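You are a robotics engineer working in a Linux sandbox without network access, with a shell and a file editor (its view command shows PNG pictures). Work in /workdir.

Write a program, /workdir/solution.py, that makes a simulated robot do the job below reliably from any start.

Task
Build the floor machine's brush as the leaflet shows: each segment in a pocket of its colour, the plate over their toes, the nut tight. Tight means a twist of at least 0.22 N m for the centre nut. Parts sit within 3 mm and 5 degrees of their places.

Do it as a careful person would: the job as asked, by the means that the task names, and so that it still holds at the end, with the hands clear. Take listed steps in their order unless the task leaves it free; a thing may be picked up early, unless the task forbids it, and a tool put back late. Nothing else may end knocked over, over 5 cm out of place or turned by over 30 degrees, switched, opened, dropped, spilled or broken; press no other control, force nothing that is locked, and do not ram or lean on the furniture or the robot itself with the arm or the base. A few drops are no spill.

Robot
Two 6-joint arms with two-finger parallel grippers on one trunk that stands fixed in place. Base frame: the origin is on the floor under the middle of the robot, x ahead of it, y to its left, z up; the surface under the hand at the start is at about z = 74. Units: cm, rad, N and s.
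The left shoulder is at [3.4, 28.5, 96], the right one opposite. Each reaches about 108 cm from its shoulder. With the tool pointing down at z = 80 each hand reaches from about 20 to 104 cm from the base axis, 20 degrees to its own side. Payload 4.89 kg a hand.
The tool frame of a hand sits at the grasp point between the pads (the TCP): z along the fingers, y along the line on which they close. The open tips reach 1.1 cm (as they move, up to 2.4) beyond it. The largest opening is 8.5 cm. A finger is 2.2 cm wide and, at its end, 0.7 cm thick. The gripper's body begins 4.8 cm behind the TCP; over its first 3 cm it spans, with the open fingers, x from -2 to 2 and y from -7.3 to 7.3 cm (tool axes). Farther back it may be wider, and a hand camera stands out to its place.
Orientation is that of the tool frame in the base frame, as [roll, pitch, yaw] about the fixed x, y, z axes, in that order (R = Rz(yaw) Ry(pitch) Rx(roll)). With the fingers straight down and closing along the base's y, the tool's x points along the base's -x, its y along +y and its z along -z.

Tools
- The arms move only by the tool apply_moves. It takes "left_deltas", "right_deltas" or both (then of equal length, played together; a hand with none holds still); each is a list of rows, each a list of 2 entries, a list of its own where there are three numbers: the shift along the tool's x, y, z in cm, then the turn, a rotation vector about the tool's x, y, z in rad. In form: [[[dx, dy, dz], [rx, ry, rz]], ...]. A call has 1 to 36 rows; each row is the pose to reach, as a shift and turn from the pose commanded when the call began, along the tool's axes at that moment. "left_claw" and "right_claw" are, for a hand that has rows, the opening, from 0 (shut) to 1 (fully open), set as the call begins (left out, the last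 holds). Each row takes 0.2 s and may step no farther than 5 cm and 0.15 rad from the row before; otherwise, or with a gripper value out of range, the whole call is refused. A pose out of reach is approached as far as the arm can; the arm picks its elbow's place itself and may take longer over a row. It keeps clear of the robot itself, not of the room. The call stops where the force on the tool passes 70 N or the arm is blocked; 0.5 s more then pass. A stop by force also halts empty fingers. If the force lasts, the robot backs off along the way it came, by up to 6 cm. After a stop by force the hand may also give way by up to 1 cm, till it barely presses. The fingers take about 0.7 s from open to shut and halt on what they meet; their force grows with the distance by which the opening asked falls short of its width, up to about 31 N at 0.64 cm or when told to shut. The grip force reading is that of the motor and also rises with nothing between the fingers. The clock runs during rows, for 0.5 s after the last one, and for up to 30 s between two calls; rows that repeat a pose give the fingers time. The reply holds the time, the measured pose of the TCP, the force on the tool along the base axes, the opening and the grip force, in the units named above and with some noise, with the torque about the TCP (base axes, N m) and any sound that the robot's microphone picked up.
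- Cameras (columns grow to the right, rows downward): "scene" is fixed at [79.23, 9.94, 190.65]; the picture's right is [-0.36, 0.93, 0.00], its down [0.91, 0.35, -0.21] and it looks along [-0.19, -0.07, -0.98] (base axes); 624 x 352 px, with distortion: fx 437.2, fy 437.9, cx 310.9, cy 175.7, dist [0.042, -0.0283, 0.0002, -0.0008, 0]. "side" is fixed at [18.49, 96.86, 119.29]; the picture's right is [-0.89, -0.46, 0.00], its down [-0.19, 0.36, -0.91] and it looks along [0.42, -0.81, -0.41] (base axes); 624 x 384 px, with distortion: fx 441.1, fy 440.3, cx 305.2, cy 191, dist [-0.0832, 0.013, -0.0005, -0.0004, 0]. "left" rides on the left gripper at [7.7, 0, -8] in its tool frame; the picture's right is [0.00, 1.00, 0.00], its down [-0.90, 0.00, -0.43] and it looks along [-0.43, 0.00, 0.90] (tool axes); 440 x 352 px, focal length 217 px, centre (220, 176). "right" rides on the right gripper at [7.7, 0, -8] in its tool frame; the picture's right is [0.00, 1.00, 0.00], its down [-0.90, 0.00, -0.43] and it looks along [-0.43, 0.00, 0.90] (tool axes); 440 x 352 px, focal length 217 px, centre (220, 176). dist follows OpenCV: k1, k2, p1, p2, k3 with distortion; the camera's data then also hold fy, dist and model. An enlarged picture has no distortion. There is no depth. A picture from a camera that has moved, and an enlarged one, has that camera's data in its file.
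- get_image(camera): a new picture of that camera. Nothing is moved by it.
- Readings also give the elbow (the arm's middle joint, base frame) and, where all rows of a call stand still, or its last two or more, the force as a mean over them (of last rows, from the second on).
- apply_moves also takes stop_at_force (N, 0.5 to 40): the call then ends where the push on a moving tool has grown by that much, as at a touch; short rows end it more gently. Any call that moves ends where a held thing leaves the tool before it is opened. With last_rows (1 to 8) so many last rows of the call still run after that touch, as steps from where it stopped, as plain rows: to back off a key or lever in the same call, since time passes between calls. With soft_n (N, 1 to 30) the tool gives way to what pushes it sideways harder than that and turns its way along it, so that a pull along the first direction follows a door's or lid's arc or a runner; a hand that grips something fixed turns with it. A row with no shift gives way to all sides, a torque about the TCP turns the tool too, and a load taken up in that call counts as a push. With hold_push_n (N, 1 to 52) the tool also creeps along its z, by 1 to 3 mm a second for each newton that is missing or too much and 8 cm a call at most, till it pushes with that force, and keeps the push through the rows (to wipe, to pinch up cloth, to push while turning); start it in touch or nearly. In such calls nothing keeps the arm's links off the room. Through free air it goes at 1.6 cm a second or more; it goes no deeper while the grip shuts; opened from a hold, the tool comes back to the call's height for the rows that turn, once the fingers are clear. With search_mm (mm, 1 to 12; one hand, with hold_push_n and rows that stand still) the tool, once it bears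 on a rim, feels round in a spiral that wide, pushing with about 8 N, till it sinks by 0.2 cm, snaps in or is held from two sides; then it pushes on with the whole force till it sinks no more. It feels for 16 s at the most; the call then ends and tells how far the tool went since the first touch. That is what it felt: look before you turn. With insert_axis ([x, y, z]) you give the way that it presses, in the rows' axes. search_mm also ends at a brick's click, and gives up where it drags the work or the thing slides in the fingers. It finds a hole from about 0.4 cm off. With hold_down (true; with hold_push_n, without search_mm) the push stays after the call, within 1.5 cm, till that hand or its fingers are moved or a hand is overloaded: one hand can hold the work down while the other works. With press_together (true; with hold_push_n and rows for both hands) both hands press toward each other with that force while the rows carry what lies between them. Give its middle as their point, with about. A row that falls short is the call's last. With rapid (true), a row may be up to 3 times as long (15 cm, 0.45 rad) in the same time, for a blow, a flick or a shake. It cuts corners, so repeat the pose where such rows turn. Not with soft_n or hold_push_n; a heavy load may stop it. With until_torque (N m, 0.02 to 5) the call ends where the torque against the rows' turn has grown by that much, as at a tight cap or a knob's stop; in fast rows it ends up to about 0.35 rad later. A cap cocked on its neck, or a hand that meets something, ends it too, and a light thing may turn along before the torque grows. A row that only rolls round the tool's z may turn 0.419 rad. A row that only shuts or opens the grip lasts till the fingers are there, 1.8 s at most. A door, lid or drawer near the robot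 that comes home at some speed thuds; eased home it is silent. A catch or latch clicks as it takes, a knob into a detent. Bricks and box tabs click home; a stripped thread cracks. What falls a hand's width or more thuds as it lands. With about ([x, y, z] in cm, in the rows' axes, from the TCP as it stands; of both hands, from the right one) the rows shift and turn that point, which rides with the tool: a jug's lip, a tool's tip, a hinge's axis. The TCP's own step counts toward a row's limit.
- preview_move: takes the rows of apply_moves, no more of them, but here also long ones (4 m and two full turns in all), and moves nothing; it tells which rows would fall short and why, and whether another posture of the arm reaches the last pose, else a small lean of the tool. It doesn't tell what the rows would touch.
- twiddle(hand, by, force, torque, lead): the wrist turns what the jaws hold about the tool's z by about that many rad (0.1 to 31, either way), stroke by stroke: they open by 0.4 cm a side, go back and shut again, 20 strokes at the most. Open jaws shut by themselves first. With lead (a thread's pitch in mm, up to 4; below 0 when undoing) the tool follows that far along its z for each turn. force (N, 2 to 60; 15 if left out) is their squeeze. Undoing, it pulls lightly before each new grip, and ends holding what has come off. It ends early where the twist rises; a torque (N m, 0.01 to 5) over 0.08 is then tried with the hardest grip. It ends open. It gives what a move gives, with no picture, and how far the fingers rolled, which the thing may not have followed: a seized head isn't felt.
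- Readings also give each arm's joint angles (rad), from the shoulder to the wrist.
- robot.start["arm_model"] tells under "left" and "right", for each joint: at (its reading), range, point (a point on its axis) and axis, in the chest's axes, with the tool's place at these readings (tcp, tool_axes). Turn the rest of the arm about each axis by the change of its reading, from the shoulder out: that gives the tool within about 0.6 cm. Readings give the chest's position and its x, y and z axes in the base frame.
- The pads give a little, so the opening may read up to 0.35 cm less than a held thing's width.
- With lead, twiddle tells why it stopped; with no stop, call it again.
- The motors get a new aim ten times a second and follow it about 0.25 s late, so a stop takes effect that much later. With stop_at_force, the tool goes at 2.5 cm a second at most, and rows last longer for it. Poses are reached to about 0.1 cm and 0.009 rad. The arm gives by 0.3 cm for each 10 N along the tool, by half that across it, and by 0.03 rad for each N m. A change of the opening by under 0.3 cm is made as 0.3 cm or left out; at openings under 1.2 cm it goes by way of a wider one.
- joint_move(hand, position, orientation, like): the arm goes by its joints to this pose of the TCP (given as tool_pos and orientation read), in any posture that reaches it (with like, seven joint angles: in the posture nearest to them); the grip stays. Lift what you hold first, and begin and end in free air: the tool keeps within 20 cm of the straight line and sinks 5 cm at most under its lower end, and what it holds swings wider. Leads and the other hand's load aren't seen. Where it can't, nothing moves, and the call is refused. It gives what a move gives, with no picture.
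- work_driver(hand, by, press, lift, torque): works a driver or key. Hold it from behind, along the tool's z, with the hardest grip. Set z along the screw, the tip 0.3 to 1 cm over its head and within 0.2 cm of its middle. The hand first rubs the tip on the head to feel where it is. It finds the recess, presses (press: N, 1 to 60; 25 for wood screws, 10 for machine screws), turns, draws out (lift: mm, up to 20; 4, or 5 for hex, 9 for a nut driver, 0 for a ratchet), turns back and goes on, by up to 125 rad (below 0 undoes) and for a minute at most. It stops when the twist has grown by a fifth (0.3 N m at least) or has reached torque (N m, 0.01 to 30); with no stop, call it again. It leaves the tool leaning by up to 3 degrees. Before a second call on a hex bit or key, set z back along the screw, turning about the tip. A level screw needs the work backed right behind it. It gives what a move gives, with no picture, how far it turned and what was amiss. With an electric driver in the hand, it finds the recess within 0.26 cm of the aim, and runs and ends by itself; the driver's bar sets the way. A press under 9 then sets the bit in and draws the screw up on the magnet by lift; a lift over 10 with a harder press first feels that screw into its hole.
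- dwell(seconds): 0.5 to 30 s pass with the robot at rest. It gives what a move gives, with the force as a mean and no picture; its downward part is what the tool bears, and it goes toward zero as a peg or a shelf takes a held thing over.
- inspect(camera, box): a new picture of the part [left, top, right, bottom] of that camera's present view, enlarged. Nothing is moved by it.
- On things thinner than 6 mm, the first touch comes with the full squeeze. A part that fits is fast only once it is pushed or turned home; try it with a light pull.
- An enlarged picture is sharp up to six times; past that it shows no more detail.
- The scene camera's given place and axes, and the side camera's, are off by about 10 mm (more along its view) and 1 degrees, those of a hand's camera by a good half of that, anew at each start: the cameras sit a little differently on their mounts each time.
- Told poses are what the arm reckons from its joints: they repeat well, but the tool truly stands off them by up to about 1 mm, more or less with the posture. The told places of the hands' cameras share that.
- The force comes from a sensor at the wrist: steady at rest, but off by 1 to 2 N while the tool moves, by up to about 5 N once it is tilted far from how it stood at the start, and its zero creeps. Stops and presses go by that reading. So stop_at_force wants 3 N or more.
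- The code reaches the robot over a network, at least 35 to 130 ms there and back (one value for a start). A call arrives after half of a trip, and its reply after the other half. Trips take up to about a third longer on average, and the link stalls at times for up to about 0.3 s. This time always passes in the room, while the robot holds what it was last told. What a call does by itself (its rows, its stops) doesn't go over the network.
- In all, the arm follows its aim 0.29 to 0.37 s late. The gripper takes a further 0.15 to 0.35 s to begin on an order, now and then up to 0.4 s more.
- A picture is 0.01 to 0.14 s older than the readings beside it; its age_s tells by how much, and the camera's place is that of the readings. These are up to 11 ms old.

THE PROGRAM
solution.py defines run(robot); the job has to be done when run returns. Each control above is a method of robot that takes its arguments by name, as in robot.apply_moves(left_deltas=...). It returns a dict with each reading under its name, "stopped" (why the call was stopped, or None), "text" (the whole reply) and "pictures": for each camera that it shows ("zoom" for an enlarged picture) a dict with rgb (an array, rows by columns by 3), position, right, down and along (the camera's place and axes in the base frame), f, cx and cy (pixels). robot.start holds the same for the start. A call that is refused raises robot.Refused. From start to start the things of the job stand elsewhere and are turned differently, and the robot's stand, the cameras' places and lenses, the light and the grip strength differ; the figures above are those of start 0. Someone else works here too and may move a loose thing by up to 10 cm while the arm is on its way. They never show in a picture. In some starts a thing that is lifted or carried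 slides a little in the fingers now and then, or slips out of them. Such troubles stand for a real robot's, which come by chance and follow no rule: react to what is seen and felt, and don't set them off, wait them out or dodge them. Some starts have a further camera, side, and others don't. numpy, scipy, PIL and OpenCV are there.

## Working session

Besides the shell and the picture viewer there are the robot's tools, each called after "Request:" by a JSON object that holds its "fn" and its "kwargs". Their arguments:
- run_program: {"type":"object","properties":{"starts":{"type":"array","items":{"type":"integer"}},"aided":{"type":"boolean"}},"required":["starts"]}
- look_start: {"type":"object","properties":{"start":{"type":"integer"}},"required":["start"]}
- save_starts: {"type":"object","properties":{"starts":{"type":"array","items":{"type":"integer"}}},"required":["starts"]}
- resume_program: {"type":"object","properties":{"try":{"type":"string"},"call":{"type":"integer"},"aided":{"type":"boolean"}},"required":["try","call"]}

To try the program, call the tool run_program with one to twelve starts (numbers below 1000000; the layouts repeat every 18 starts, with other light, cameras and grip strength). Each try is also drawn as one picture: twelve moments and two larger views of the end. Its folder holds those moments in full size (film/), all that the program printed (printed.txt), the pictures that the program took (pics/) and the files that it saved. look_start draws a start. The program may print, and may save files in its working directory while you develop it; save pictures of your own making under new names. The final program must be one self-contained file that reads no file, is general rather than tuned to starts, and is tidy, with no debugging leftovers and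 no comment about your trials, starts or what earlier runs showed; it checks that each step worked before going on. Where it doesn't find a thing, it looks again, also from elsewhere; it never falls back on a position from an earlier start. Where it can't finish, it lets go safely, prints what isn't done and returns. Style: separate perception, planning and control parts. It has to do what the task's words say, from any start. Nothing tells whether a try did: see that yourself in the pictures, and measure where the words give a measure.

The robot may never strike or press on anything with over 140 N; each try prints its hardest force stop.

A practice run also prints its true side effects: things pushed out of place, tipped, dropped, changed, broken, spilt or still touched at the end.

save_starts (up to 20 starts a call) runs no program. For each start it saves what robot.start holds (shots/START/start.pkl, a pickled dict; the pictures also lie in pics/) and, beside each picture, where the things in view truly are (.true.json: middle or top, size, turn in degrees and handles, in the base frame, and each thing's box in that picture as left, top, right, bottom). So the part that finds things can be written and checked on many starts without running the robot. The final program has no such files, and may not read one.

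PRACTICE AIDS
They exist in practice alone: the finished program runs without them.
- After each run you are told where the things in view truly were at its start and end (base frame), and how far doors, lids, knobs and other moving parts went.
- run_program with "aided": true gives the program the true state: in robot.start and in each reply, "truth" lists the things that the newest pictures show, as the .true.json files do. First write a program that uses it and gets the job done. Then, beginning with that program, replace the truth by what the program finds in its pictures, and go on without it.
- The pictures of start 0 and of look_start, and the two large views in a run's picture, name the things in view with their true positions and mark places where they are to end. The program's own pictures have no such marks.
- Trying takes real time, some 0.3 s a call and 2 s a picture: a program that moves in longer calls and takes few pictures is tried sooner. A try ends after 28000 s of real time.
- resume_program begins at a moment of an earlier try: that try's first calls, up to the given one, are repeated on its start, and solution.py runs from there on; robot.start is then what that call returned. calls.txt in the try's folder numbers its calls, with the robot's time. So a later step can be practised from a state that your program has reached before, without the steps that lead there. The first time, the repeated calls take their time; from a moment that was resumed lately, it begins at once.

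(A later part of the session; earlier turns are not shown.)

```bash
cd /workdir && cat src/2_perception.py
```

```text
# ======================================================================================
# Perception
# ======================================================================================

CELL = 0.25
WORK_AREA = (20.0, 125.0, -75.0, 75.0)
ON_TABLE = (3.0, 3.0, 0, 0, 0, 0.5)
SEGMENT_POINTS = np.array(list(itertools.product(np.linspace(-4, 4, 9), (-1, 1), (0.5, 2.5, 4.5))))
CAMERA = make_pose((7.7, 0, -7.95), (0, -0.4456, 0)) @ level_pose(0, 0, 0, math.pi / 2)


def ramp(values, low, high):
    return np.clip((values - low) / (high - low), 0, 1)


def log_colours(rgb):
    return np.log(cv2.GaussianBlur(rgb.astype(np.float32), (0, 0), 0.8) + 6)


def table_tint(rgb):
    """The table's log colour in a wide picture, where it is the one large green surface."""
    logs = log_colours(rgb).reshape(-1, 3)
    green = logs[:, 1] - (logs[:, 0] + logs[:, 2]) / 2
    lit = (logs[:, 1] > math.log(45)) & (np.abs(logs[:, 0] - logs[:, 2]) < 0.5)
    return np.median(logs[lit & (green > np.percentile(green[lit], 92) - 0.05)], axis=0)


def material_maps(rgb, tint):
    """For each material, how surely (0 to 1) each pixel shows it."""
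    red, green, blue = np.moveaxis(log_colours(rgb) - tint.astype(np.float32), 2, 0)
    maps = {"red": ramp(red - green, 0.35, 0.85) * ramp(green - blue, 0.7, 0.4),
            "blue": ramp(blue - red, 0.2, 0.7),
            "brass": ramp(green - blue, 0.1, 0.5) * ramp(red - green, 0.05, 0.2),
            "dark": ramp(green, -0.35, -0.85)}
    plain = ramp(np.abs(red - blue), 0.65, 0.35)
    maps["table"] = ramp(green - (red + blue) / 2, -0.11, -0.02) * plain * ramp(green, -1.0, -0.65)
    maps["grey"] = (1 - maps["table"]) * (1 - maps["red"]) * (1 - maps["blue"])
    maps["black"] = maps["grey"] * np.maximum(maps["dark"], maps["brass"])
    maps["shade"] = ramp(green - cv2.GaussianBlur(green, (0, 0), 14), 0.0, -0.5)
    return maps


def inset_map(mask):
    """Each pixel's distance from the mask's edge or the picture's."""
    return cv2.distanceTransform(np.pad(mask[1:-1, 1:-1], 1), cv2.DIST_L2, 3)


class Picture:
    """One picture with its camera's geometry.

    `told` is the camera's pose as the robot gives it, and `tool` the pose of the hand that it rides on.
    """

    def __init__(self, shot, tint, mount):
        rgb, self.f = shot["rgb"], shot["f"]
        self.centre = np.array([shot["cx"], shot["cy"]]) - 0.5
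        if shot.get("dist") is not None:
            lens = np.array([[self.f, 0, self.centre[0]], [0, shot.get("fy", self.f), self.centre[1]], [0, 0, 1]])
            ideal = lens.copy()
            ideal[1, 1] = self.f
            rgb = cv2.undistort(rgb, lens, np.asarray(shot["dist"], float), None, ideal)
        axes = np.column_stack([shot["right"], shot["down"], shot["along"]])
        self.told = make_pose(shot["position"], Rotation.from_matrix(axes).as_rotvec())
        self.pose, self.tool = self.told @ mount, self.told @ np.linalg.inv(CAMERA)
        self.maps = material_maps(rgb, tint)
        self.inset = inset_map(np.ones(rgb.shape[:2], np.uint8))

    def cover(self, shapes, margin=0.0):
        """The pixels that these placed shapes cover."""
        mask = np.zeros(self.inset.shape, np.uint8)
        for shape in shapes:
            depths = (shape.corners - self.pose[:3, 3]) @ self.pose[:3, 2] - 1
            ahead, behind = depths > 0, depths <= 0
            shares = (depths[ahead, None] / (depths[ahead, None] - depths[behind]))[..., None]
            cuts = shape.corners[ahead, None] * (1 - shares) + shape.corners[behind] * shares
            corners = np.vstack([shape.corners[ahead], cuts.reshape(-1, 3)])
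            if len(corners):
                hull = cv2.convexHull(np.round(self.project(corners)).astype(np.int32))
                cv2.fillConvexPoly(mask, hull, 1)
                scale = self.pixels_per_cm(shape.corners[ahead].mean(axis=0))
                cv2.polylines(mask, [hull], True, 1, 1 + int(2 * margin * scale))
        return mask > 0

    def without(self, shapes, margin=0.25):
        """The picture less what these placed shapes cover."""
        rest = copy.copy(self)
        rest.inset = np.minimum(self.inset, inset_map(np.uint8(~self.cover(shapes, margin))))
        return rest

    def project(self, points, camera=None):
        local = transform(np.linalg.inv(self.pose if camera is None else camera), points)
        return self.centre + self.f * local[..., :2] / np.maximum(local[..., 2:], 0.1)

    def shows(self, pixels, border=0):
        column, row = np.moveaxis(np.clip(pixels + 0.5, 0, np.array(self.inset.shape[::-1]) - 1).astype(int), -1, 0)
        return self.inset[row, column] > border

    def sample(self, image, pixels):
        """The image's values at a 2-d array of pixel places; 0 outside the picture."""
        return cv2.remap(image, np.clip(pixels, -9, 9999).astype(np.float32), None, cv2.INTER_LINEAR)

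    def pixels_per_cm(self, point):
        return self.f / max((point - self.pose[:3, 3]) @ self.pose[:3, 2], 1.0)


class PlanView:
    """A picture laid out on a level plane; rows run along the base's x, columns along its y."""

    def __init__(self, picture, height):
        self.picture, self.height, self.origin = picture, height, np.array(WORK_AREA[::2])
        x, y = np.meshgrid(np.arange(*WORK_AREA[:2], CELL), np.arange(*WORK_AREA[2:], CELL), indexing="ij")
        self.points = np.dstack([x, y, np.full_like(x, height)])
        self.pixels = picture.project(self.points)
        self.seen = picture.shows(self.pixels).astype(np.float32)

    def __getitem__(self, material):
        return self.picture.sample(self.picture.maps[material], self.pixels) * self.seen

    def ring_mean(self, image, inner, outer):
        """At each cell, the image's mean over the seen part of a ring around it, and that part's share."""
        steps = np.arange(-int(outer / CELL), int(outer / CELL) + 1) * CELL
        radii = np.hypot(*np.meshgrid(steps, steps))
        kernel = ((radii >= inner) & (radii <= outer)).astype(np.float32)
        total, share = (cv2.filter2D(layer, -1, kernel / kernel.sum(), borderType=cv2.BORDER_CONSTANT)
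                        for layer in (image, self.seen))
        return total / np.maximum(share, 0.05), share

    def silhouette(self, shapes, pose, corner=(0, 0), size=None):
        """The cells that a thing covers, in a window of the view."""
        mask, eye = np.zeros(size or self.seen.shape, np.uint8), self.picture.pose[:3, 3]
        for shape in shapes:
            rays = transform(pose, shape.corners) - eye
            cast = eye[:2] + rays[:, :2] * (self.height - eye[2]) / np.minimum(rays[:, 2:], -1.0)
            cells = ((cast - self.origin) / CELL - corner)[:, ::-1]
            cv2.fillConvexPoly(mask, cv2.convexHull(np.round(cells * 16).astype(np.int32)), 1, shift=4)
        return mask


def best_cell(scores):
    return np.unravel_index(np.argmax(scores), scores.shape)


# ---- Fitting a thing's outline to the edges in pictures ----

def outline_samples(picture, shapes, pose):
    """Yields, for each shape, visible points on its outline (in the thing's frame) and their outward normals."""
    pixels = [picture.project(transform(pose, shape.corners)).astype(np.float32) for shape in shapes]
    hulls = [cv2.convexHull(corners, returnPoints=False).ravel() for corners in pixels]
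    scale = picture.pixels_per_cm(pose[:3, 3])
    sides = []
    for corners, hull in zip(pixels, hulls):
        along = corners[np.roll(hull, -1)] - corners[hull]
        normals = along[:, ::-1] * (1, -1) / np.maximum(np.linalg.norm(along, axis=1, keepdims=True), 1e-6)
        sides.append((normals, np.sum(normals * corners[hull], axis=1), np.linalg.norm(along, axis=1)))
    for index, (shape, hull) in enumerate(zip(shapes, hulls)):
        if len(hull) < 3:
            continue
        normals, _, lengths = sides[index]
        ends = np.cumsum(lengths)
        places = np.linspace(0, ends[-1], int(np.clip(ends[-1] / max(2.5, 0.12 * scale), 12, 300)), endpoint=False)
        side = np.searchsorted(ends, places, side="right")
        part = (1 - (ends[side] - places) / lengths[side])[:, None]
        points = shape.corners[hull[side]] * (1 - part) + shape.corners[np.roll(hull, -1)[side]] * part
        spots = picture.project(transform(pose, points))
        keep = picture.shows(spots, 4)
        for other, (other_normals, offsets, _) in zip(shapes, sides):
            if other is not shape and other.name != "rim":
                margin = 1 + scale * (other.sigma if other.sigma > shape.sigma else 0)
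                keep &= np.max(spots @ other_normals.T - offsets, axis=1) > margin
        if keep.any():
            yield shape, points[keep], normals[side][keep]


def find_edges(picture, shape, spots, normals, reach):
    """How far out along each normal the shape's edge lies (pixels), and whether one was found."""
    step, span = 0.5, 5
    offsets = np.arange(-int(reach / step) - span, int(reach / step) + span + 1) * step
    lines = spots[:, None] + normals[:, None] * offsets[None, :, None]
    inside = picture.sample(picture.maps[shape.inside], lines)
    outside = picture.sample(picture.maps[shape.outside], lines) if shape.outside else 1 - inside
    kernel = np.r_[np.ones(span), 0, -np.ones(span)].astype(np.float32)[None] / (2 * span)
    response = cv2.filter2D((inside - outside) * picture.shows(lines), -1, kernel)[:, span - 1:1 - span]
    offsets = offsets[span - 1:1 - span]
    peak = 1 + np.argmax((response * (1 - 0.3 * (offsets / reach) ** 2))[:, 1:-1], axis=1)
    before, here, after = (response[np.arange(len(spots)), peak + k] for k in (-1, 0, 1))
    fraction = np.clip(0.5 * (after - before) / np.maximum(2 * here - before - after, 1e-4), -1, 1)
    return offsets[peak] + step * fraction, here > (0.52 if shape.outside == "table" else 0.35)


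@dataclass
class Fit:
    """A fitted pose; for each shape, how many outline points were looked for and how many agree."""

    pose: np.ndarray
    sought: dict
    agreed: dict

    def support(self, *names):
        """The share of these shapes' visible outline that lies on edges of the picture."""
        sought, agreed = (sum(n for name, n in counts.items() if name.startswith(names))
                          for counts in (self.sought, self.agreed))
        return agreed / max(sought, 8)


def fit_outline(pictures, shapes, guess, freedom, reach=1.0):
    """Moves a thing from `guess` till its outline lies on the pictures' edges, sought within `reach`.

    `freedom` is the expected error of the guess along and about the thing's axes; 0 holds one fixed.
    """
    free = np.flatnonzero(freedom)
    prior = np.diag(1 / np.asarray(freedom, float)[free] ** 2)
    change = np.zeros(6)

    def moved(by):
        return guess @ make_pose(by[:3], by[3:])

    for width in reach * np.array([1, 1, 0.6, 0.35, 0.2, 0.12, 0.12]):
        pose, nudged = moved(change), [moved(change + 1e-4 * np.eye(6)[axis]) for axis in free]
        normal_matrix, gradient = prior.copy(), -prior @ change[free]
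        sought, agreed = {}, {}
        for picture in pictures:
            for shape, points, normals in outline_samples(picture, shapes, pose):
                world = transform(pose, points)
                spots, scale = picture.project(world), picture.pixels_per_cm(world.mean(axis=0))
                sigma = math.hypot(shape.sigma * scale, 0.3)
                window = max(width * scale, 2.5 * sigma, 3.0)
                misses, found = find_edges(picture, shape, spots, normals, window)
                slopes = np.column_stack([np.sum((picture.project(transform(other, points)) - spots) * normals, axis=1)
                                          for other in nudged]) / 1e-4
                weights = found / (1 + (misses / max(0.35 * window, sigma)) ** 2) ** 2 / sigma ** 2
                normal_matrix += slopes.T @ (slopes * weights[:, None])
                gradient += slopes.T @ (weights * misses)
                close = found & (np.abs(misses) < max(2 * sigma, 0.08 * scale, 1.2))
                sought[shape.name] = sought.get(shape.name, 0) + len(points)
                agreed[shape.name] = agreed.get(shape.name, 0) + int(close.sum())
        change[free] += np.linalg.solve(normal_matrix, gradient)
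    return Fit(moved(change), sought, agreed)


# ---- Finding things ----

def find_disc(picture, height):
    """The disc's pose, roughly: a large round patch on the table with red and blue spokes. Or None."""
    view = PlanView(picture, height)
    table = view["table"]
    within, share = view.ring_mean(table, 0, DISC_RADIUS - 0.5)
    beside, _ = view.ring_mean(table, DISC_RADIUS + 0.5, DISC_RADIUS + 2)
    scores = (beside - 4 * within) * (share > 0.6)
    cell = best_cell(scores)
    offsets = view.points[..., :2] - view.points[cell][:2]
    spokes = np.abs(np.linalg.norm(offsets, axis=2) - MARK_RADIUS) < 2.5
    angles = np.arctan2(offsets[spokes][:, 1], offsets[spokes][:, 0])
    wave = np.mean((view["red"] - view["blue"])[spokes] * np.exp(4j * angles))
    if scores[cell] < 0.3 or abs(wave) < 0.04:
        return None
    return level_pose(*view.points[cell], np.angle(wave) / 4)


def find_leaflet(pictures, table):
    """The leaflet's pose, from where its lower edge and sides stand out against the table. Or None."""
    lower = [((0, v, 0), (-1, 0, 0)) for v in np.linspace(-19, 19, 10)]
    sides = [((u * LEAFLET_SLANT, side * LEAFLET_HALF_WIDTH, u * LEAFLET_HEIGHT), (0, side, 0))
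             for u in np.linspace(0.04, 0.3, 5) for side in (-1, 1)]
    points, outward = (np.array(column, float) for column in zip(*lower, *sides))
    places = np.array(list(itertools.product(np.arange(55, 120, 1.0), np.arange(-45, 45, 1.0), [table])))
    best, best_score = None, 0.45
    for yaw in np.radians(np.arange(-24, 25, 4)):
        turn, edges = level_pose(0, 0, 0, yaw), 0.0
        for picture in pictures:
            inner, outer = (picture.project(places[:, None] + transform(turn, points + 1.2 * way * outward))
                            for way in (-1, 1))
            edges = np.maximum(edges, picture.sample(1 - picture.maps["table"] - picture.maps["dark"], inner)
                               * picture.sample(picture.maps["table"], outer))
        scores = edges.mean(axis=1)
        if scores.max() > best_score:
            best, best_score = level_pose(*places[scores.argmax()], yaw), scores.max()
    return None if best is None else fit_outline(pictures, [LEAFLET_BOARD], best, (2, 2, 0, 0, 0, 0.1), 2.0).pose


def find_plate(picture, floor):
    view = PlanView(picture, floor + 0.3)
    within, share = view.ring_mean(view["grey"], 0, PLATE_RADIUS - 0.4)
    beside, _ = view.ring_mean(view["table"], PLATE_RADIUS + 0.3, PLATE_RADIUS + 1.3)
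    scores = (beside - 3 * (1 - within)) * (share > 0.9)
    cell = best_cell(scores)
    if scores[cell] < 0.3:
        return []
    fit = fit_outline([picture], [PLATE_RIM], level_pose(*view.points[cell][:2], floor), (2, 2, 0, 0, 0, 0))
    return [Part("plate", fit.pose, fit.support("rim") + scores[cell])] if fit.support("rim") > 0.5 else []


def find_nut(picture, floor):
    view = PlanView(picture, floor + NUT_HEIGHT)
    brass, _ = view.ring_mean(view["brass"], 0, BRASS_RADIUS + 0.1)
    body, share = view.ring_mean(view["grey"] * (1 - view["brass"]), 0.9, 1.5)
    dark, _ = view.ring_mean(view["dark"], 0.9, 1.5)
    beside, _ = view.ring_mean(view["table"] + view["red"] + view["blue"], 3.0, 4.0)
    scores = brass * body * (0.3 + dark) * ramp(beside, 0.3, 0.7) * (share > 0.9)
    cell = best_cell(scores)
    if scores[cell] < 0.04:
        return []
    fit = fit_outline([picture], shapes_of("nut"), level_pose(*view.points[cell][:2], floor), (1, 1, 0, 0, 0, 0), 0.5)
    return [Part("nut", fit.pose, fit.support("body") + scores[cell])] if fit.support("body") > 0.3 else []


def rough_segments(view, blob, cell, shapes, floor):
    """The two poses near this cell in which a segment best covers the blob and little beside it."""
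    half, slack = 36, 12
    wide = half + slack
    window = np.pad(view.seen * (2.0 * blob - 1), wide)[cell[0]:cell[0] + 2 * wide + 1, cell[1]:cell[1] + 2 * wide + 1]
    tries = []
    for yaw in np.arange(12) * math.pi / 12:
        pose = level_pose(*view.points[cell][:2], floor, yaw)
        cover = view.silhouette(shapes, pose, np.array(cell) - half, (2 * half + 1,) * 2).astype(np.float32)
        template = 1.4 * cover - 0.4 * cv2.dilate(cover, np.ones((7, 7), np.uint8))
        scores = cv2.matchTemplate(window.astype(np.float32), template, cv2.TM_CCORR)
        tries.append((scores.max(), shifted(pose, (*(np.array(best_cell(scores)) - slack) * CELL, 0))))
    first, *others = [pose for _, pose in sorted(tries, key=lambda entry: -entry[0])]
    return first, next(pose for pose in others if abs(wrap(yaw_of(pose) - yaw_of(first), math.pi)) > 0.6)


def rate_segment(view, blob, colour, guess):
    """The segment fitted from this guess and rated by its cover and edges, or None if the picture belies it."""
    shapes = segment_shapes(colour)
    fit = fit_outline([view.picture], shapes, guess, ON_TABLE, 1.2)
    cover = view.silhouette(shapes, fit.pose)
    halo = cv2.dilate(cover, np.ones((7, 7), np.uint8))
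    overlap = np.sum(cover & blob) / max(np.sum((cover | (blob & halo)) * view.seen), 1)
    in_view = np.mean(view.picture.shows(view.picture.project(transform(fit.pose, SEGMENT_POINTS))))
    rating = overlap + 0.3 * fit.support("block", "toe") + 0.5 * in_view
    return Part(colour, fit.pose, rating) if rating > 1.33 and in_view > 0.6 else None


def find_segments(picture, colour, floor):
    view = PlanView(picture, floor + 2)
    blob = cv2.morphologyEx((view[colour] > 0.5).astype(np.uint8), cv2.MORPH_CLOSE, np.ones((3, 3), np.uint8))
    labels, stats = cv2.connectedComponentsWithStats(blob)[1:3]
    blob &= stats[labels, cv2.CC_STAT_AREA] * CELL ** 2 < 250
    near_table, _ = view.ring_mean(view["table"], 4, 16)
    thickness = cv2.distanceTransform(blob, cv2.DIST_L2, 3) * CELL * (near_table > 0.15)
    rated = []
    for _ in range(14):
        cell = best_cell(thickness)
        if thickness[cell] < 1.05:
            break
        for rough in rough_segments(view, blob, cell, segment_shapes(colour), floor):
            rated += filter(None, (rate_segment(view, blob, colour, guess)
                                   for guess in (rough, rough @ level_pose(2 * BLOCK_MIDDLE, 0, 0, math.pi))))
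        cv2.circle(thickness, (int(cell[1]), int(cell[0])), int(4.5 / CELL), 0, -1)
    found, taken = [], np.zeros_like(blob)
    for part in sorted(rated, key=lambda part: -part.rating):
        cover = view.silhouette(segment_shapes(colour), part.pose)
        if np.sum(cover & taken) < 0.3 * np.sum(cover):
            found.append(part)
            taken |= cover
    return found


def find_parts(picture, kind, floor):
    if kind in COLOURS:
        return find_segments(picture, kind, floor)
    return (find_plate if kind == "plate" else find_nut)(picture, floor)


def is_gone(picture, part):
    """Whether the picture shows bare table where the part should be."""
    pixels = picture.project(part.middle + cylinder(1.2, 0.0, sides=8))[None]
    return bool(picture.shows(pixels, 3).all() and picture.sample(picture.maps["table"], pixels).min() > 0.6)


# ---- Finding a part that may lie anyhow ----

def tumbled_shapes(kind):
    """The shapes by which a part is known whatever lies behind it; the first has its material."""
    return {"plate": [replace(PLATE_RIM, outside=None), PLATE_HOLE],
            "nut": [replace(NUT_BODY, inside="black", outside=None), NUT_RING]}.get(kind) or segment_shapes(kind)


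class Evidence:
    """What one picture tells of a lost part.

    It speaks for a place that shows the part's material where nothing known accounts for that, and
    against a place that shows something else and is not screened by a known thing.
    """

    def __init__(self, picture, kind, known):
        material = tumbled_shapes(kind)[0].inside
        expected, self.screen = np.zeros((2, *picture.inset.shape), np.float32)
        for shape in sorted(known, key=lambda shape: (round(shape.corners[:, 2].max()), shape.inside == material)):
            cover = picture.cover([shape], 0.35 * (shape.inside == material))
            expected[cover], self.screen[cover] = shape.inside == material, shape.corners[:, 2].max()
        shown, visible = picture.maps[material], picture.inset > 0
        self.pro = cv2.morphologyEx(shown * (1 - expected) * visible, cv2.MORPH_OPEN, np.ones((3, 3), np.uint8))
        self.con = (1 - shown) * visible
        self.picture = picture.without([shape for shape in known if shape.inside == material and kind in COLOURS])
        self.blurred = np.dstack([cv2.GaussianBlur(self.pro, (0, 0), 2), cv2.GaussianBlur(self.con, (0, 0), 2), self.screen])

    def weigh(self, points):
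        """From -1 to 1, how well the part could be at each of a 2-d array of points."""
        pro, con, screen = np.moveaxis(self.picture.sample(self.blurred, self.picture.project(points)), -1, 0)
        return pro - con * (points[..., 2] > screen - 0.3)

    def rays(self, around, random, count=24):
        """The directions of some lines of sight that speak for the part near this point."""
        picture = self.picture
        pixels = np.argwhere(self.pro > 0.5)[:, ::-1]
        pixels = pixels[np.linalg.norm(pixels - picture.project(around), axis=1) < 7 * picture.pixels_per_cm(around)]
        pixels = random.permutation(pixels)[:count]
        return np.column_stack([(pixels - picture.centre) / picture.f, np.ones(len(pixels))]) @ picture.pose[:3, :3].T

    def rate(self, part):
        """How much of what speaks for the part there it covers, less what speaks against it, up to 1."""
        cover = self.picture.cover(part.shapes)
        nearby = self.pro[self.picture.cover(part.shapes, 1.2)].sum()
        against = self.con[cover & (self.screen < part.middle[2] + 0.3)].sum()
        return (self.pro[cover].sum() - against) / max(nearby, 0.25 * cover.sum(), 1)

    def area_over(self, disc):
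        """The area on and close to the disc that speaks for the part, in square cm."""
        cover = self.picture.cover(placed(disc_shapes()[:1], disc), 2.0)
        return self.pro[cover].sum() / self.picture.pixels_per_cm(disc[:3, 3] + 3 * UP) ** 2

    def spots(self, floor, disc):
        """The two places on the table or the disc that speak most for the part."""
        view = PlanView(self.picture, floor + 2)
        near_table, _ = view.ring_mean(view["table"], 3, 9)
        on_disc = np.linalg.norm(view.points - disc[:3, 3], axis=2) < DISC_RADIUS
        pro = self.picture.sample(self.pro, view.pixels)
        scores = (view.ring_mean(pro, 0, 1.3)[0] + 0.3 * view.ring_mean(pro, 0, 3.5)[0]) * ((near_table > 0.25) | on_disc)
        found = []
        while len(found) < 2 and scores.max() > 0.6:
            found.append(view.points[best_cell(scores)])
            scores[np.linalg.norm(view.points - found[-1], axis=2) < 7] = 0
        return found


def sift_poses(evidences, kind, around, floor):
    """A few unlike poses near a point that suit the evidence best, found by many random descents at once."""
    random, middle = np.random.default_rng(0), middle_of(kind)
    corners = np.vstack([shape.corners for shape in shapes_of(kind)]) - middle
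    ends = corners[random.integers(len(corners), size=(2, 48))]
    points = 0.94 * np.vstack([corners[::math.ceil(len(corners) / 24)], 0.7 * ends[0] + 0.3 * ends[1]])

    half = np.quantile(np.abs(corners), 0.8, axis=0)
    sights = [(evidence.picture.pose[:3, 3], ray) for evidence in evidences for ray in evidence.rays(around, random)]
    if not sights:
        return []
    eyes, rays = np.transpose(sights, (1, 0, 2))

    def score(turns, places):
        axes = turns.as_matrix()
        spread = points @ axes.transpose(0, 2, 1) + places[:, None]
        suited = np.mean([evidence.weigh(spread) for evidence in evidences], axis=(0, 2))
        slopes = rays @ axes + 1e-9
        passing, within = (places[:, None] - eyes) @ axes / slopes, half / np.abs(slopes)
        missed = (passing - within).max(axis=2) - (passing + within).min(axis=2)
        covered = np.mean(1 / (1 + np.maximum(missed, 0)), axis=1)
        return suited + covered - 0.5 * np.maximum(floor - spread[..., 2].min(axis=1), 0)

    turns = Rotation.from_quat(random.normal(size=(2400, 4)))
    places = around + random.normal(size=(len(turns), 3)) * 2.5
    scores = score(turns, places)
    for stride in np.geomspace(1.6, 0.15, 48):
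        steps = random.normal(size=(2, len(scores), 3)) * stride
        new_turns, new_places = Rotation.from_rotvec(0.25 * steps[0]) * turns, places + 0.6 * steps[1]
        new_scores = score(new_turns, new_places)
        better = new_scores > scores
        scores = np.maximum(scores, new_scores)
        keep = np.argsort(-scores)[:math.ceil(0.93 * len(scores))]
        turns = Rotation.from_quat(np.where(better[:, None], new_turns.as_quat(), turns.as_quat())[keep])
        places, scores = np.where(better[:, None], new_places, places)[keep], scores[keep]
    poses, axes = [], slice(0 if kind in COLOURS else 2, 3)
    for turn, place in zip(turns.as_rotvec(), places):
        pose = make_pose(place, turn)
        if all(np.abs(np.diag(relative(other, pose))[axes]).min() < 0.95 or spacing(other, pose) > 1 for other in poses):
            poses.append(pose)
    flips = math.pi * np.vstack([np.zeros(3), np.eye(3)])[:4 if kind in COLOURS else 2]
    return [pose @ make_pose(turn=flip) @ make_pose(-middle) for pose in poses[:4] for flip in flips]


def fit_tumbled(evidences, kind, guess):
    """The part fitted to several pictures with all six freedoms, and rated by its cover and edges."""
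    pictures, shapes = [evidence.picture for evidence in evidences], tumbled_shapes(kind)
    fit = fit_outline(pictures, shapes, guess, (1, 1, 1, 0.3, 0.3, 0.3), 0.8)
    part = Part(kind, fit.pose, surveyed=True, fallen=True)
    part.rating = np.mean([evidence.rate(part) for evidence in evidences]) + 0.3 * fit.support("block", "toe", "hole", "ring")
    return part


def locate_part(evidences, kind, around, floor):
    """The part that several pictures show near a point, however it lies. Or None."""
    guesses = sift_poses(evidences, kind, around, floor)
    best = max((fit_tumbled(evidences, kind, guess) for guess in guesses), key=lambda part: part.rating, default=None)
    return best if best and best.rating > 0.6 else None


# ---- Measuring closely ----

def calibrate_camera(pictures, discs):
    """A hand camera's true pose in its told frame, from pictures of the empty disc and its rough pose in each.

    Returns that pose, the disc's pose, and the remaining misfit in pixels.
    """
    marks = np.array([mark_shape(pocket).corners.mean(axis=0) for pocket in POCKETS])
    sightings = []
    for picture, disc in zip(pictures, discs):
        fit = fit_outline([picture], disc_shapes(), disc, (2, 2, 2, 0.03, 0.03, 0.2), 1.0)
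        fit = fit_outline([picture], disc_shapes()[1:], fit.pose, (1, 1, 1, 0.03, 0.03, 0.1), 0.3)
        seen = marks[[fit.support(f"mark {pocket}") > 0.6 for pocket in POCKETS]]
        sightings.append((picture, seen, picture.project(transform(fit.pose, seen))))

    def unpack(values):
        return make_pose(values[:3], values[3:6]), discs[0] @ level_pose(*values[6:])

    def misses(values):
        mount, disc = unpack(values)
        errors = [(picture.project(transform(disc, seen), picture.told @ mount) - pixels).ravel()
                  for picture, seen, pixels in sightings]
        return np.concatenate([*errors, 0.3 * values[:3] / 0.6, 0.3 * values[3:6] / 0.01])

    result = least_squares(misses, np.zeros(10))
    enough = sum(len(seen) >= 4 for _, seen, _ in sightings) >= 4
    return (*unpack(result.x), float(np.std(result.fun)) if enough else math.inf)


def fit_held(picture, kind, guess, freedom):
    """Fits a part in the hand to what shows of it there: a segment's near end, the plate's hole, the nut's ring."""
    shapes = {"plate": [PLATE_HOLE], "nut": [NUT_RING]}.get(kind) or segment_shapes(kind)
    return fit_outline([picture], shapes, guess, freedom, 0.5)
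```

```bash
cd /workdir && cat src/3_planning.py
```

```text
# ======================================================================================
# Planning
# ======================================================================================

FINGERS_DOWN = make_pose(turn=(math.pi, 0, 0))
PAD_HALF_WIDTH, PAD_THICKNESS = 1.1, 0.7
HELD_WIDTH = {"red": 3.0, "blue": 3.0, "plate": 3.2, "nut": 3.7}
TIP_HEIGHT = {"red": 0.9, "blue": 0.9, "plate": 0.55, "nut": 0.4}
TOUCHES = {"red": (0, SEGMENT_HEIGHT), "blue": (0, SEGMENT_HEIGHT), "plate": (5.2, 0.3), "nut": (0, NUT_HEIGHT)}
LIFT, LONGEST_SLIDE = 8.0, 4.2
LEAST_ROOM, AMPLE_ROOM = 0.3, 3.0
STEEPEST_LEAN = 1.07
ROW_SHIFT, ROW_TURN = 4.5, 0.13
RELAY_COST = 100.0


class Setback(Exception):
    """A step went wrong; it may be tried anew. `doubt` names a kind of part and a place to look for it."""

    def __init__(self, reason, doubt=None):
        super().__init__(reason)
        self.doubt = doubt


class Unfinished(Exception):
    """The job cannot go on."""


def other_side(side):
    return "left" if side == "right" else "right"


def lean_of(tool):
    """The angle between the fingers and straight down."""
    return math.acos(np.clip(-tool[2, 2], -1, 1))


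def quarters_off(pose):
    """By how many quarter turns a part in this pose is off upright."""
    return round(1 - pose[2, 2])


class Linkage:
    """An arm's build, read from the robot's model of it."""

    def __init__(self, model, chest):
        points, axes = transform(chest, model["point"]), np.asarray(model["axis"]) @ chest[:3, :3].T
        tool, across = transform(chest, model["tcp"]), axes[1]
        self.base = points[0]
        self.length = sum(np.linalg.norm(np.cross(points[b] - points[a], across)) for a, b in ((1, 3), (3, 4)))
        self.link = abs((points[4] - points[6]) @ axes[5])
        self.hand = abs((tool - points[5]) @ axes[6])
        self.offset = (points[6] - self.base) @ across
        self.roll_limit = model["range"][6][1]

    def posture(self, pose):
        """The azimuth of the arm's plane, the wrist's roll, and the place of the link behind the wrist."""
        wrist = pose[:3, 3] - self.hand * pose[:3, 2]
        out = wrist - self.base
        azimuth = math.atan2(out[1], out[0]) - math.asin(self.offset / max(math.hypot(*out[:2]), 20.0))
        link = unit(np.cross(pose[:3, 2], (-math.sin(azimuth), math.cos(azimuth), 0)))
        return azimuth, math.atan2(-link @ pose[:3, 1], -link @ pose[:3, 0]), wrist - self.link * link

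    def spare(self, pose):
        """How far the pose lies within the arm's reach and its wrist's range, roughly in cm."""
        _, roll, knuckle = self.posture(pose)
        span = math.sqrt(max(np.sum((knuckle - self.base) ** 2) - self.offset ** 2, 0))
        return min(1.5 * (self.length - span), span - 15, 12 * (self.roll_limit - 0.04 - abs(roll)))

    def glide(self, start, goal):
        """Poses one row apart from start to goal; the hand turns the way that the wrist's range allows."""
        tilts, headings = [], []
        for pose in (start, goal):
            axis = np.cross(-UP, pose[:3, 2])
            tilts.append(axis / np.sinc(lean_of(pose) / math.pi))
            natural = sum(self.posture(pose)[:2]) + math.pi
            headings.append(natural + wrap(yaw_of(make_pose(turn=-tilts[-1]) @ pose) - natural))
        ends = np.column_stack([(start[:3, 3], goal[:3, 3]), tilts, headings])
        change = ends[1] - ends[0]
        rows = math.ceil(max(np.linalg.norm(change[:3]) / ROW_SHIFT, 1e-6,
                             (np.linalg.norm(change[3:6]) + abs(change[6])) / ROW_TURN))
        return [make_pose(at[:3], at[3:6]) @ level_pose(0, 0, 0, at[6]) @ FINGERS_DOWN
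                for at in np.linspace(*ends, rows + 1)[1:]]


@dataclass
class Grip:
    """A way to hold a part.

    `tool` is the hand's pose in the part's frame as the fingers close, and `held` once the part has
    settled between them.
    """

    kind: str
    tool: np.ndarray
    held: np.ndarray
    width: float
    opening: float
    effort: float
    suits_assembly: bool = False

    def rests(self):
        """The poses over a level spot in which this grip can lay the part down; upright comes first."""
        axis = np.array([1, 0, 0]) if self.kind in COLOURS else self.held[:3, 1]
        corners = np.vstack([shape.corners for shape in shapes_of(self.kind)])
        balls, rests = hand_balls(self.width), []
        for quarters in (0,) if self.kind == "plate" else (0, 1, -1, 2):
            rest = make_pose(turn=axis * quarters * math.pi / 2)
            rest[:3, 3] = -np.r_[transform(rest, middle_of(self.kind))[:2], transform(rest, corners)[:, 2].min()]
            tool = rest @ self.held
            clear = np.all(transform(tool, balls[:, :3])[:, 2] > 1.2 * balls[:, 3])
            if abs(tool[2, 1]) < 0.01 and lean_of(tool) < STEEPEST_LEAN and clear:
                rests.append(rest)
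        return rests


def top_grip(kind, heading, pitch=0.0, roll=0.0):
    """A grip from above on a segment's block, the plate's boss or the nut's rim."""
    width = HELD_WIDTH[kind]

    def tool(roll):
        tips = (TIP_HEIGHT[kind] - 0.65 * (roll != 0 and kind in COLOURS) + PAD_HALF_WIDTH * abs(math.sin(pitch))
                + (width / 2 + PAD_THICKNESS) * abs(math.sin(roll)))
        return (level_pose(middle_of(kind)[0], 0, tips, heading) @ FINGERS_DOWN @ make_pose(turn=(0, pitch, 0))
                @ make_pose(turn=(roll, 0, 0)) @ make_pose((0, 0, -tip_reach(width))))

    return Grip(kind, tool(roll), tool(0.0), width, width + 2 + 4 * abs(roll), 20 * abs(pitch) + 35 * abs(roll),
                roll == 0 and (pitch == 0 or kind in COLOURS))


def top_grips(kind):
    headings = (0, math.pi) if kind in COLOURS else np.arange(16) * math.pi / 8
    leans = itertools.product((0, -0.12, 0.12, -0.24, 0.24, -0.36, 0.36), (0, -0.12, 0.12, -0.22, 0.22))
    grips = [top_grip(kind, heading, *lean) for lean in leans for heading in headings]
    return sorted(grips, key=lambda grip: grip.effort)


def tumble_grips(kind):
    """Grips from every side, for a part that has fallen."""
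    if kind in COLOURS:
        spans = [((1, 0, 0), 7.4, (BLOCK_MIDDLE, 0, 3.2), 0)]
        spans += [(axis, width, middle_of(kind) + (along, 0, 0), 2 + abs(along))
                  for axis, width in (((0, 1, 0), 2.7), ((0, 0, 1), SEGMENT_HEIGHT)) for along in (0, -2.5, 2.5)]
    elif kind == "nut":
        spans = [(axis, HELD_WIDTH[kind], (0, 0, height), 0)
                 for axis in cylinder(1, 0, sides=24)[:12] for height in (0.35, NUT_HEIGHT - 0.35)]
    else:
        return top_grips(kind)
    grips = []
    for (axis, width, pinch, effort), way, (depth, shallow) in itertools.product(spans, (1, -1), ((0.4, 0), (-0.3, 8))):
        closing = way * np.array(axis, float)
        fingers = unit(np.cross(closing, (1, 0, 0) if abs(axis[2]) else UP))
        start = np.eye(4)
        start[:3] = np.column_stack([np.cross(closing, fingers), closing, fingers, pinch])
        for swing in np.radians(np.arange(0, 360, 7.5 if width > 7 else 15)):
            tool = start @ make_pose(turn=(0, swing, 0)) @ make_pose((0, 0, depth - tip_reach(width)))
            if kind in COLOURS or not shallow:
                grips.append(Grip(kind, tool, tool, width, min(width + 1.8, FULL_OPENING), 6 + effort + shallow))
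    return grips


def hand_balls(opening, load=None):
    """Balls (x, y, z, radius) in the tool's frame that cover the hand, its camera and the part in it.

    A segment gets room below it, since it may slide down to its bristles' ends and still be held.
    """
    half, tip = opening / 2, tip_reach(opening)
    finger = [(-0.55, half + 0.35, tip - 0.62, 0.6), (0.55, half + 0.35, tip - 0.62, 0.6),
              (0, half + 0.5, tip - 2.6, 1.0), (0, half + 1.6, tip - 5.5, 1.8), (0, min(half + 1.8, 5.2), -6.3, 2.2)]
    balls = [(x, side * y, z, radius) for x, y, z, radius in finger for side in (-1, 1)]
    balls += [(0, 0, -9, 4.3), (0, 0, -14, 4.5), (0, 0, -19, 5), (0, 0, -25, 6.5)]
    balls += [(7.9, 0, -9.2, 3.3), (5, 0, -12, 2.5)]
    if load is not None:
        if load.is_segment:
            centres, radius = transform(load.pose, list(itertools.product((-3, 0, 3), [0], (1.5, 3.6)))), 1.6
            centres = np.vstack([centres, centres + (0, 0, LONGEST_SLIDE - 0.8)])
        else:
            centres, radius = transform(load.pose, cylinder(4.2 if load.kind == "plate" else 1.1, 0.8, sides=10)), 0.9
        balls += [(*centre, radius) for centre in centres]
    return np.array(balls)


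def gaps_to_part(part, points):
    length, width, height, rounding = {"plate": (0, 0, PLATE_HEIGHT, PLATE_RADIUS),
                                       "nut": (0, 0, NUT_HEIGHT, 1.9)}.get(part.kind, (9, 3, SEGMENT_HEIGHT, 0))
    local = transform(np.linalg.inv(part.pose), points) - (0, 0, height / 2)
    beyond = np.maximum(np.abs(local) - np.array([length, width, height]) / 2, 0)
    return np.hypot(np.maximum(np.hypot(beyond[:, 0], beyond[:, 1]) - rounding, 0), beyond[:, 2])


@dataclass
class World:
    """What is known of the table and the things on it. `fitted` holds "plate" and "nut" once these are."""

    table: float = NOMINAL_TABLE
    disc: np.ndarray = None
    leaflet: np.ndarray = None
    loose: list = field(default_factory=list)
    filled: set = field(default_factory=set)
    fitted: set = field(default_factory=set)
    places: list = field(default_factory=list)

    def loose_of(self, kind):
        return [part for part in self.loose if part.kind == kind]

    def empty_pockets(self, colour):
        return [pocket for pocket in POCKETS if pocket_colour(pocket) == colour and pocket not in self.filled]

    def seated(self, pocket):
        return Part(pocket_colour(pocket), self.disc @ seat(pocket))

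    def wanted(self, kind):
        """How many parts of this kind are still to be fitted."""
        return len(self.empty_pockets(kind)) if kind in COLOURS else int(kind not in self.fitted)

    def lacks(self, kind):
        return len(self.loose_of(kind)) < self.wanted(kind)

    def shapes(self, ignored=None):
        """The placed shapes of the disc and of all known parts, but for one loose part or one pocket's segment."""
        parts = [part for part in self.loose if part is not ignored]
        disc = placed(disc_shapes(self.filled - {ignored}), self.disc)
        return disc + [shape for part in parts for shape in part.shapes]

    def note(self, part):
        """Takes in a part, unless one is known to lie there."""
        if all(np.linalg.norm(other.middle - part.middle) > 3 for other in self.loose):
            self.loose.append(part)
            self.places.append(part.pose[:2, 3])

    def forget_at(self, part):
        """Forgets what was thought to lie where this part has been found."""
        self.loose = [other for other in self.loose if np.linalg.norm(other.middle - part.middle) > 2.2]
        self.filled = {pocket for pocket in self.filled if pocket_colour(pocket) != part.kind
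                       or np.linalg.norm(self.seated(pocket).middle - part.middle) > 3}

    def home_under(self, part):
        """The pocket, or "plate", if the part seems to lie in that place on the disc. Else None."""
        homes = {pocket: self.seated(pocket) for pocket in self.empty_pockets(part.kind)}
        if part.kind == "plate":
            homes = {"plate": Part("plate", shifted(self.disc, TOE_HEIGHT * UP))}
        for name, home in homes.items():
            alike = np.abs(np.diag(relative(home.pose, part.pose)))[0 if part.is_segment else 2] > 0.96
            if alike and part.pose[2, 2] > 0.95 and np.linalg.norm((part.middle - home.middle) * (1, 1, 0.6)) < 0.8:
                return name, home.pose
        return None

    def note_surveyed(self, part):
        """Takes in a surveyed part, as standing on the table or as fallen."""
        upright = part.pose[2, 2] > (0.9 if part.kind == "nut" else 0.99)
        if upright and abs(part.pose[2, 3] - self.table) < 0.4:
            x, y = (part.middle - part.pose[:3, 0] * middle_of(part.kind)[0])[:2]
            part = Part(part.kind, level_pose(x, y, self.table, yaw_of(part.pose)), surveyed=True)
        self.loose.append(replace(part, rating=math.inf))

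    def gaps_to_floor(self, points):
        """Each point's distance from the table, the disc with its walls, the stud and the fitted plate."""
        gaps = points[:, 2] - self.table
        if self.disc is not None:
            tiers = [(DISC_RADIUS, WALL_HEIGHT), (STUD_RADIUS, STUD_HEIGHT)]
            tiers += [(PLATE_RADIUS, TOE_HEIGHT + 0.3), (BOSS_RADIUS, TOE_HEIGHT + PLATE_HEIGHT)] * len(self.fitted)
            out, up = np.linalg.norm(points[:, :2] - self.disc[:2, 3], axis=1), points[:, 2] - self.disc[2, 3]
            for radius, height in tiers:
                gaps = np.minimum(gaps, np.hypot(np.maximum(out - radius, 0), np.maximum(up - height, 0)))
        return gaps

    def gaps_to_leaflet(self, points):
        """Each point's distance from the leaflet and the wall behind it."""
        if self.leaflet is None:
            return np.full(len(points), np.inf)
        x, y, z = transform(np.linalg.inv(self.leaflet), points).T
        front = (LEAFLET_SLANT * z - LEAFLET_HEIGHT * x) / math.hypot(LEAFLET_SLANT, LEAFLET_HEIGHT)
        profile, side = np.maximum(front, z - LEAFLET_HEIGHT), np.abs(y) - LEAFLET_HALF_WIDTH
        return np.minimum(np.hypot(np.maximum(profile, 0), np.maximum(side, 0)) - 0.7,
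                          self.leaflet[0, 3] + LEAFLET_DEPTH - points[:, 0])

    def gaps_to_parts(self, points, ignored=None):
        """Each point's distance from the nearest loose or seated part."""
        parts = self.loose + [self.seated(pocket) for pocket in self.filled]
        near = [part for part in parts
                if part is not ignored and np.linalg.norm(points - part.pose[:3, 3], axis=1).min() < 18]
        return np.min([np.full(len(points), np.inf)] + [gaps_to_part(part, points) for part in near], axis=0)


@dataclass
class Plan:
    """One part's next journey: into a pocket, onto the stud, or, as a relay, to a free spot on the table.

    `rest` is the way in which it is to be laid down there.
    """

    cost: float
    side: str
    part: Part
    grip: Grip
    rest: np.ndarray
    pocket: int = None
    relay: bool = False

    @property
    def grasp(self):
        return self.part.pose @ self.grip.tool

    @property
    def hover(self):
        return self.grasp @ make_pose((0, 0, -LIFT))

    @property
    def lifted(self):
        return shifted(self.grasp, LIFT * UP) if self.part.fallen else self.hover


class Planner:
    """Chooses arms, grips, viewpoints and routes that are within reach and clear of things."""

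    def __init__(self, world, linkages):
        self.world, self.linkages = world, linkages
        self.top_grips = {kind: top_grips(kind) for kind in KINDS}
        self.tumble_grips = functools.cache(tumble_grips)

    def rest_pose(self, side):
        base = self.linkages[side].base
        return level_pose(base[0] + 30, base[1] * 1.25, self.world.table + 34, math.pi) @ FINGERS_DOWN

    def risen(self, side, pose, balls, height):
        """The pose lifted till all the balls are this high over the table, and drawn in if reach demands it."""
        linkage = self.linkages[side]
        lowest = np.min(transform(pose, balls[:, :3])[:, 2] - balls[:, 3])
        goal = shifted(pose, max(self.world.table + height - lowest, 0) * UP)
        inward = unit(linkage.base - goal[:3, 3]) * (1, 1, 0)
        return next((shifted(goal, back * inward) for back in range(8)
                     if linkage.spare(shifted(goal, back * inward)) > 0), goal)

    def room(self, side, pose, balls, ignored=None, height=-np.inf):
        """The least of the arm's spare reach and the hand's distance from things, up to AMPLE_ROOM."""
        linkage, world = self.linkages[side], self.world
        spare = min(linkage.spare(pose), AMPLE_ROOM)
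        if spare < LEAST_ROOM:
            return spare
        points, radii = np.vstack([transform(pose, balls[:, :3]), linkage.posture(pose)[2]]), np.r_[balls[:, 3], 6.5]
        over_floor = np.min(world.gaps_to_floor(points) - 1.15 * radii)
        if over_floor < 0:
            return over_floor
        resting = self.rest_pose(other_side(side))[:3, 3] + 12 * UP
        gaps = [world.gaps_to_leaflet(points), points[:, 2] - world.table - height,
                np.linalg.norm(points - resting, axis=1) - 18]
        return min(spare, np.min(gaps - radii), 0.5 + 2 * np.min(world.gaps_to_parts(points, ignored) - radii))

    def strain(self, side, poses, opening, ignored=None):
        """A cost that grows as the room at these poses shrinks; infinite where there is none."""
        cost, balls = 0.0, hand_balls(opening)
        for pose in poses:
            room = self.room(side, pose, balls, ignored)
            if room < LEAST_ROOM:
                return math.inf
            cost = max(cost, (AMPLE_ROOM - room) ** 2)
        return cost

    def pick_cost(self, plan):
        cost = self.strain(plan.side, (plan.grasp, plan.hover), plan.grip.opening, plan.part)
        if plan.part.fallen and cost < math.inf:
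            on_the_way = [plan.grasp @ make_pose((0, 0, -back)) for back in (2, 4.5)]
            cost = max(cost, self.strain(plan.side, on_the_way, plan.grip.opening, plan.part),
                       self.strain(plan.side, (plan.grasp, plan.lifted), plan.grip.width, plan.part))
        return cost

    def place_cost(self, side, place, grip, ignored=None):
        pose = place @ grip.held
        above = shifted(pose, (self.world.table + LIFT - place[2, 3]) * UP)
        return self.strain(side, (pose, above), min(grip.width + 1.3, FULL_OPENING), ignored)

    def stud_cost(self, side, part):
        above = shifted(self.world.disc, STUD_HEIGHT * UP)
        return min(self.place_cost(side, above, top_grip(part.kind, k * math.pi / 2), part) for k in range(4))

    def stud_place(self, side, pose, grip, height):
        """The held part's pose on the stud, turned so that the hand has room and need not turn far from `pose`."""
        heading = yaw_of(pose @ np.linalg.inv(grip.held))
        places = {turn: level_pose(*self.world.disc[:2, 3], self.world.disc[2, 3] + height, heading + turn)
                  for turn in np.arange(-7, 9) * math.pi / 8}
        return places[min(places, key=lambda turn: self.place_cost(side, places[turn], grip) + 0.3 * abs(turn))]

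    def touch_pose(self, kind, place, sides):
        """One of these arms, and its pose in which the fingers just bear on a part that is in this place."""
        opening, top = TOUCHES[kind]
        options = [(grip.effort + self.place_cost(side, place, grip), side, grip)
                   for side in sides for grip in self.top_grips[kind] if grip.suits_assembly]
        cost, side, grip = min(options, key=lambda option: option[0])
        if cost == math.inf:
            raise Setback("it cannot be reached")
        pose = place @ grip.held @ make_pose((0, 0, tip_reach(grip.width) - tip_reach(opening)))
        return side, shifted(pose, (top - TIP_HEIGHT[kind]) * UP)

    def crossing_cost(self, side, part):
        return 0.05 * abs(part.pose[1, 3] - self.linkages[side].base[1])

    def direct_plan(self, part, pocket):
        """The cheapest way for one hand to take a standing part to its place, or None."""
        best = None
        for side in self.linkages:
            onward = None if part.is_segment else self.stud_cost(side, part)
            for grip in (grip for grip in self.top_grips[part.kind] if grip.suits_assembly):
                if onward == math.inf or (best and grip.effort > best.cost):
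                    break
                plan = Plan(grip.effort + self.crossing_cost(side, part), side, part, grip, grip.rests[0], pocket)
                plan.cost += self.pick_cost(plan)
                if plan.cost < math.inf:
                    plan.cost += self.place_cost(side, self.world.disc @ seat(pocket), grip) if onward is None else onward
                if plan.cost < (best.cost if best else math.inf):
                    best = plan
        return best

    def relay_plan(self, part, pocket):
        """The cheapest way to pick the part up at all, so as to set it down better, upright if it can be. Or None."""
        options = []
        for grip in self.tumble_grips(part.kind) if part.fallen else self.top_grips[part.kind]:
            lean = lean_of(part.pose @ grip.tool)
            for rest in grip.rests if lean < STEEPEST_LEAN else ():
                effort = grip.effort + part.fallen * 8 * (lean ** 2 + lean_of(rest @ grip.held) ** 2)
                options.append((RELAY_COST * (1 + quarters_off(rest)) + effort, grip, rest))
        best = None
        for (effort, grip, rest), side in itertools.product(sorted(options, key=lambda entry: entry[0]), self.linkages):
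            if best and effort > best.cost:
                break
            plan = Plan(effort + self.crossing_cost(side, part), side, part, grip, rest, pocket, relay=True)
            plan.cost += self.pick_cost(plan)
            if plan.cost < (best.cost if best else math.inf):
                best = plan
        return best

    def plan(self, part, pocket):
        return (None if part.fallen else self.direct_plan(part, pocket)) or self.relay_plan(part, pocket)

    def next_plan(self, kind, busy_side):
        """What to do next for this kind of part, or None.

        Fallen parts come first. Else the pockets are shared out at least cost, and the arm at work goes on.
        """
        pockets = self.world.empty_pockets(kind) if kind in COLOURS else [None]
        rescues = (self.relay_plan(part, pockets[0] if part.kind == kind else None)
                   for part in self.world.loose if part.fallen)
        rescue = next(filter(None, rescues), None)
        if rescue:
            return rescue
        parts = sorted(self.world.loose_of(kind), key=lambda part: -part.rating)[:len(pockets)]
        plans = {(part, pocket): self.plan(part, pocket) for part in parts for pocket in pockets}
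        shares = ([plans[pair] for pair in zip(parts, order)] for order in itertools.permutations(pockets))
        share = min(shares, key=lambda share: sum(plan.cost if plan else 9 * RELAY_COST for plan in share))
        return min(filter(None, share), key=lambda plan: (plan.relay, plan.side != busy_side, plan.cost), default=None)

    def onward_cost(self, kind, pose, pocket):
        """What it would cost to take a part on from this pose on the table."""
        part = Part(kind, pose, fallen=quarters_off(pose) > 0)
        if part.is_segment and pocket is None:
            pocket = min(self.world.empty_pockets(kind), default=COLOURS.index(kind))
        plan = self.relay_plan(part, pocket) if part.fallen else self.direct_plan(part, pocket)
        return plan.cost - quarters_off(pose) * RELAY_COST if plan else 2 * RELAY_COST

    def free_spot(self, plan):
        """The pose in which the hand can lay its part on the table so that it can be taken on from there. Or None."""
        world, near = self.world, plan.part.pose
        hull = cv2.convexHull(np.array([*world.places, world.disc[:2, 3]], np.float32))
        points = np.array([(x, y, world.table + 1) for x in np.arange(*WORK_AREA[:2], 3.0)
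                           for y in np.arange(*WORK_AREA[2:], 3.0) if cv2.pointPolygonTest(hull, (x, y), True) > -2])
        gaps = np.min([world.gaps_to_leaflet(points), world.gaps_to_parts(points),
                       np.linalg.norm(points[:, :2] - world.disc[:2, 3], axis=1) - DISC_RADIUS], axis=0)
        costs = 0.15 * np.linalg.norm(points - near[:3, 3], axis=1) + 2 * np.maximum(9 - gaps, 0)
        heading = yaw_of(near) - yaw_of(plan.rest)
        best, best_cost = None, math.inf
        for rank, index in enumerate(index for index in np.argsort(costs) if gaps[index] > 6):
            if costs[index] > best_cost or rank > (24 if best_cost < RELAY_COST else 120):
                break
            for turn in np.arange(-3, 5) * math.pi / 4:
                spot = level_pose(*points[index, :2], world.table, heading + turn) @ plan.rest
                cost = costs[index] + 0.3 * abs(turn) + self.place_cost(plan.side, spot, plan.grip)
                if cost < best_cost:
                    cost += self.onward_cost(plan.part.kind, spot, plan.pocket)
                if cost < best_cost:
                    best, best_cost = spot, cost
        return best

    def viewpoint(self, side, target, distance, aim, like, balls):
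        """A pose much like `like` whose camera has the target at this distance, `aim` off the fingers' direction."""
        lean_axis = unit(np.cross(target - self.linkages[side].base, UP))
        changes = itertools.product((0, 0.12, 0.25, 0.4, 0.55, 0.7), np.arange(-7, 9) * math.pi / 8, (1, 1.15, 1.35))
        best, best_cost = None, math.inf
        for effort, lean, turn, farther in sorted((10 * a + 3 * abs(b) + 12 * (c - 1), a, b, c) for a, b, c in changes):
            if effort > best_cost:
                break
            pose = make_pose(turn=lean * lean_axis) @ level_pose(0, 0, 0, turn) @ like
            sight = CAMERA[:3, 3] + distance * farther * np.array([-math.sin(aim), 0, math.cos(aim)])
            pose[:3, 3] = target - pose[:3, :3] @ sight
            room = self.room(side, pose, balls, height=4)
            if room > 2 * LEAST_ROOM and effort + (AMPLE_ROOM - room) ** 2 < best_cost:
                best, best_cost = pose, effort + (AMPLE_ROOM - room) ** 2
        if best is None:
            raise Setback("no place to look from")
        return best

    def route(self, side, start, goal, balls):
        """Poses from start to goal: straight if that is clear, else drawn back toward the robot or higher."""
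        needed = min(1.2, *(self.room(side, end, balls) - 0.25 for end in (start, goal)))
        farthest = max(start[0, 3], goal[0, 3])
        for rise, back in itertools.product((0, 3, 10), (0, 8, 16, 26, 38)):
            vias = [shifted(end, (min(farthest - back - end[0, 3], 0), 0, rise)) for end in (start, goal)]
            stops = [start, *vias, goal] if rise or back else [start, goal]
            poses = [pose for a, b in zip(stops, stops[1:]) for pose in self.linkages[side].glide(a, b)]
            if all(self.room(side, pose, balls) >= needed for pose in poses):
                return poses
        raise Setback("no clear way there")
```

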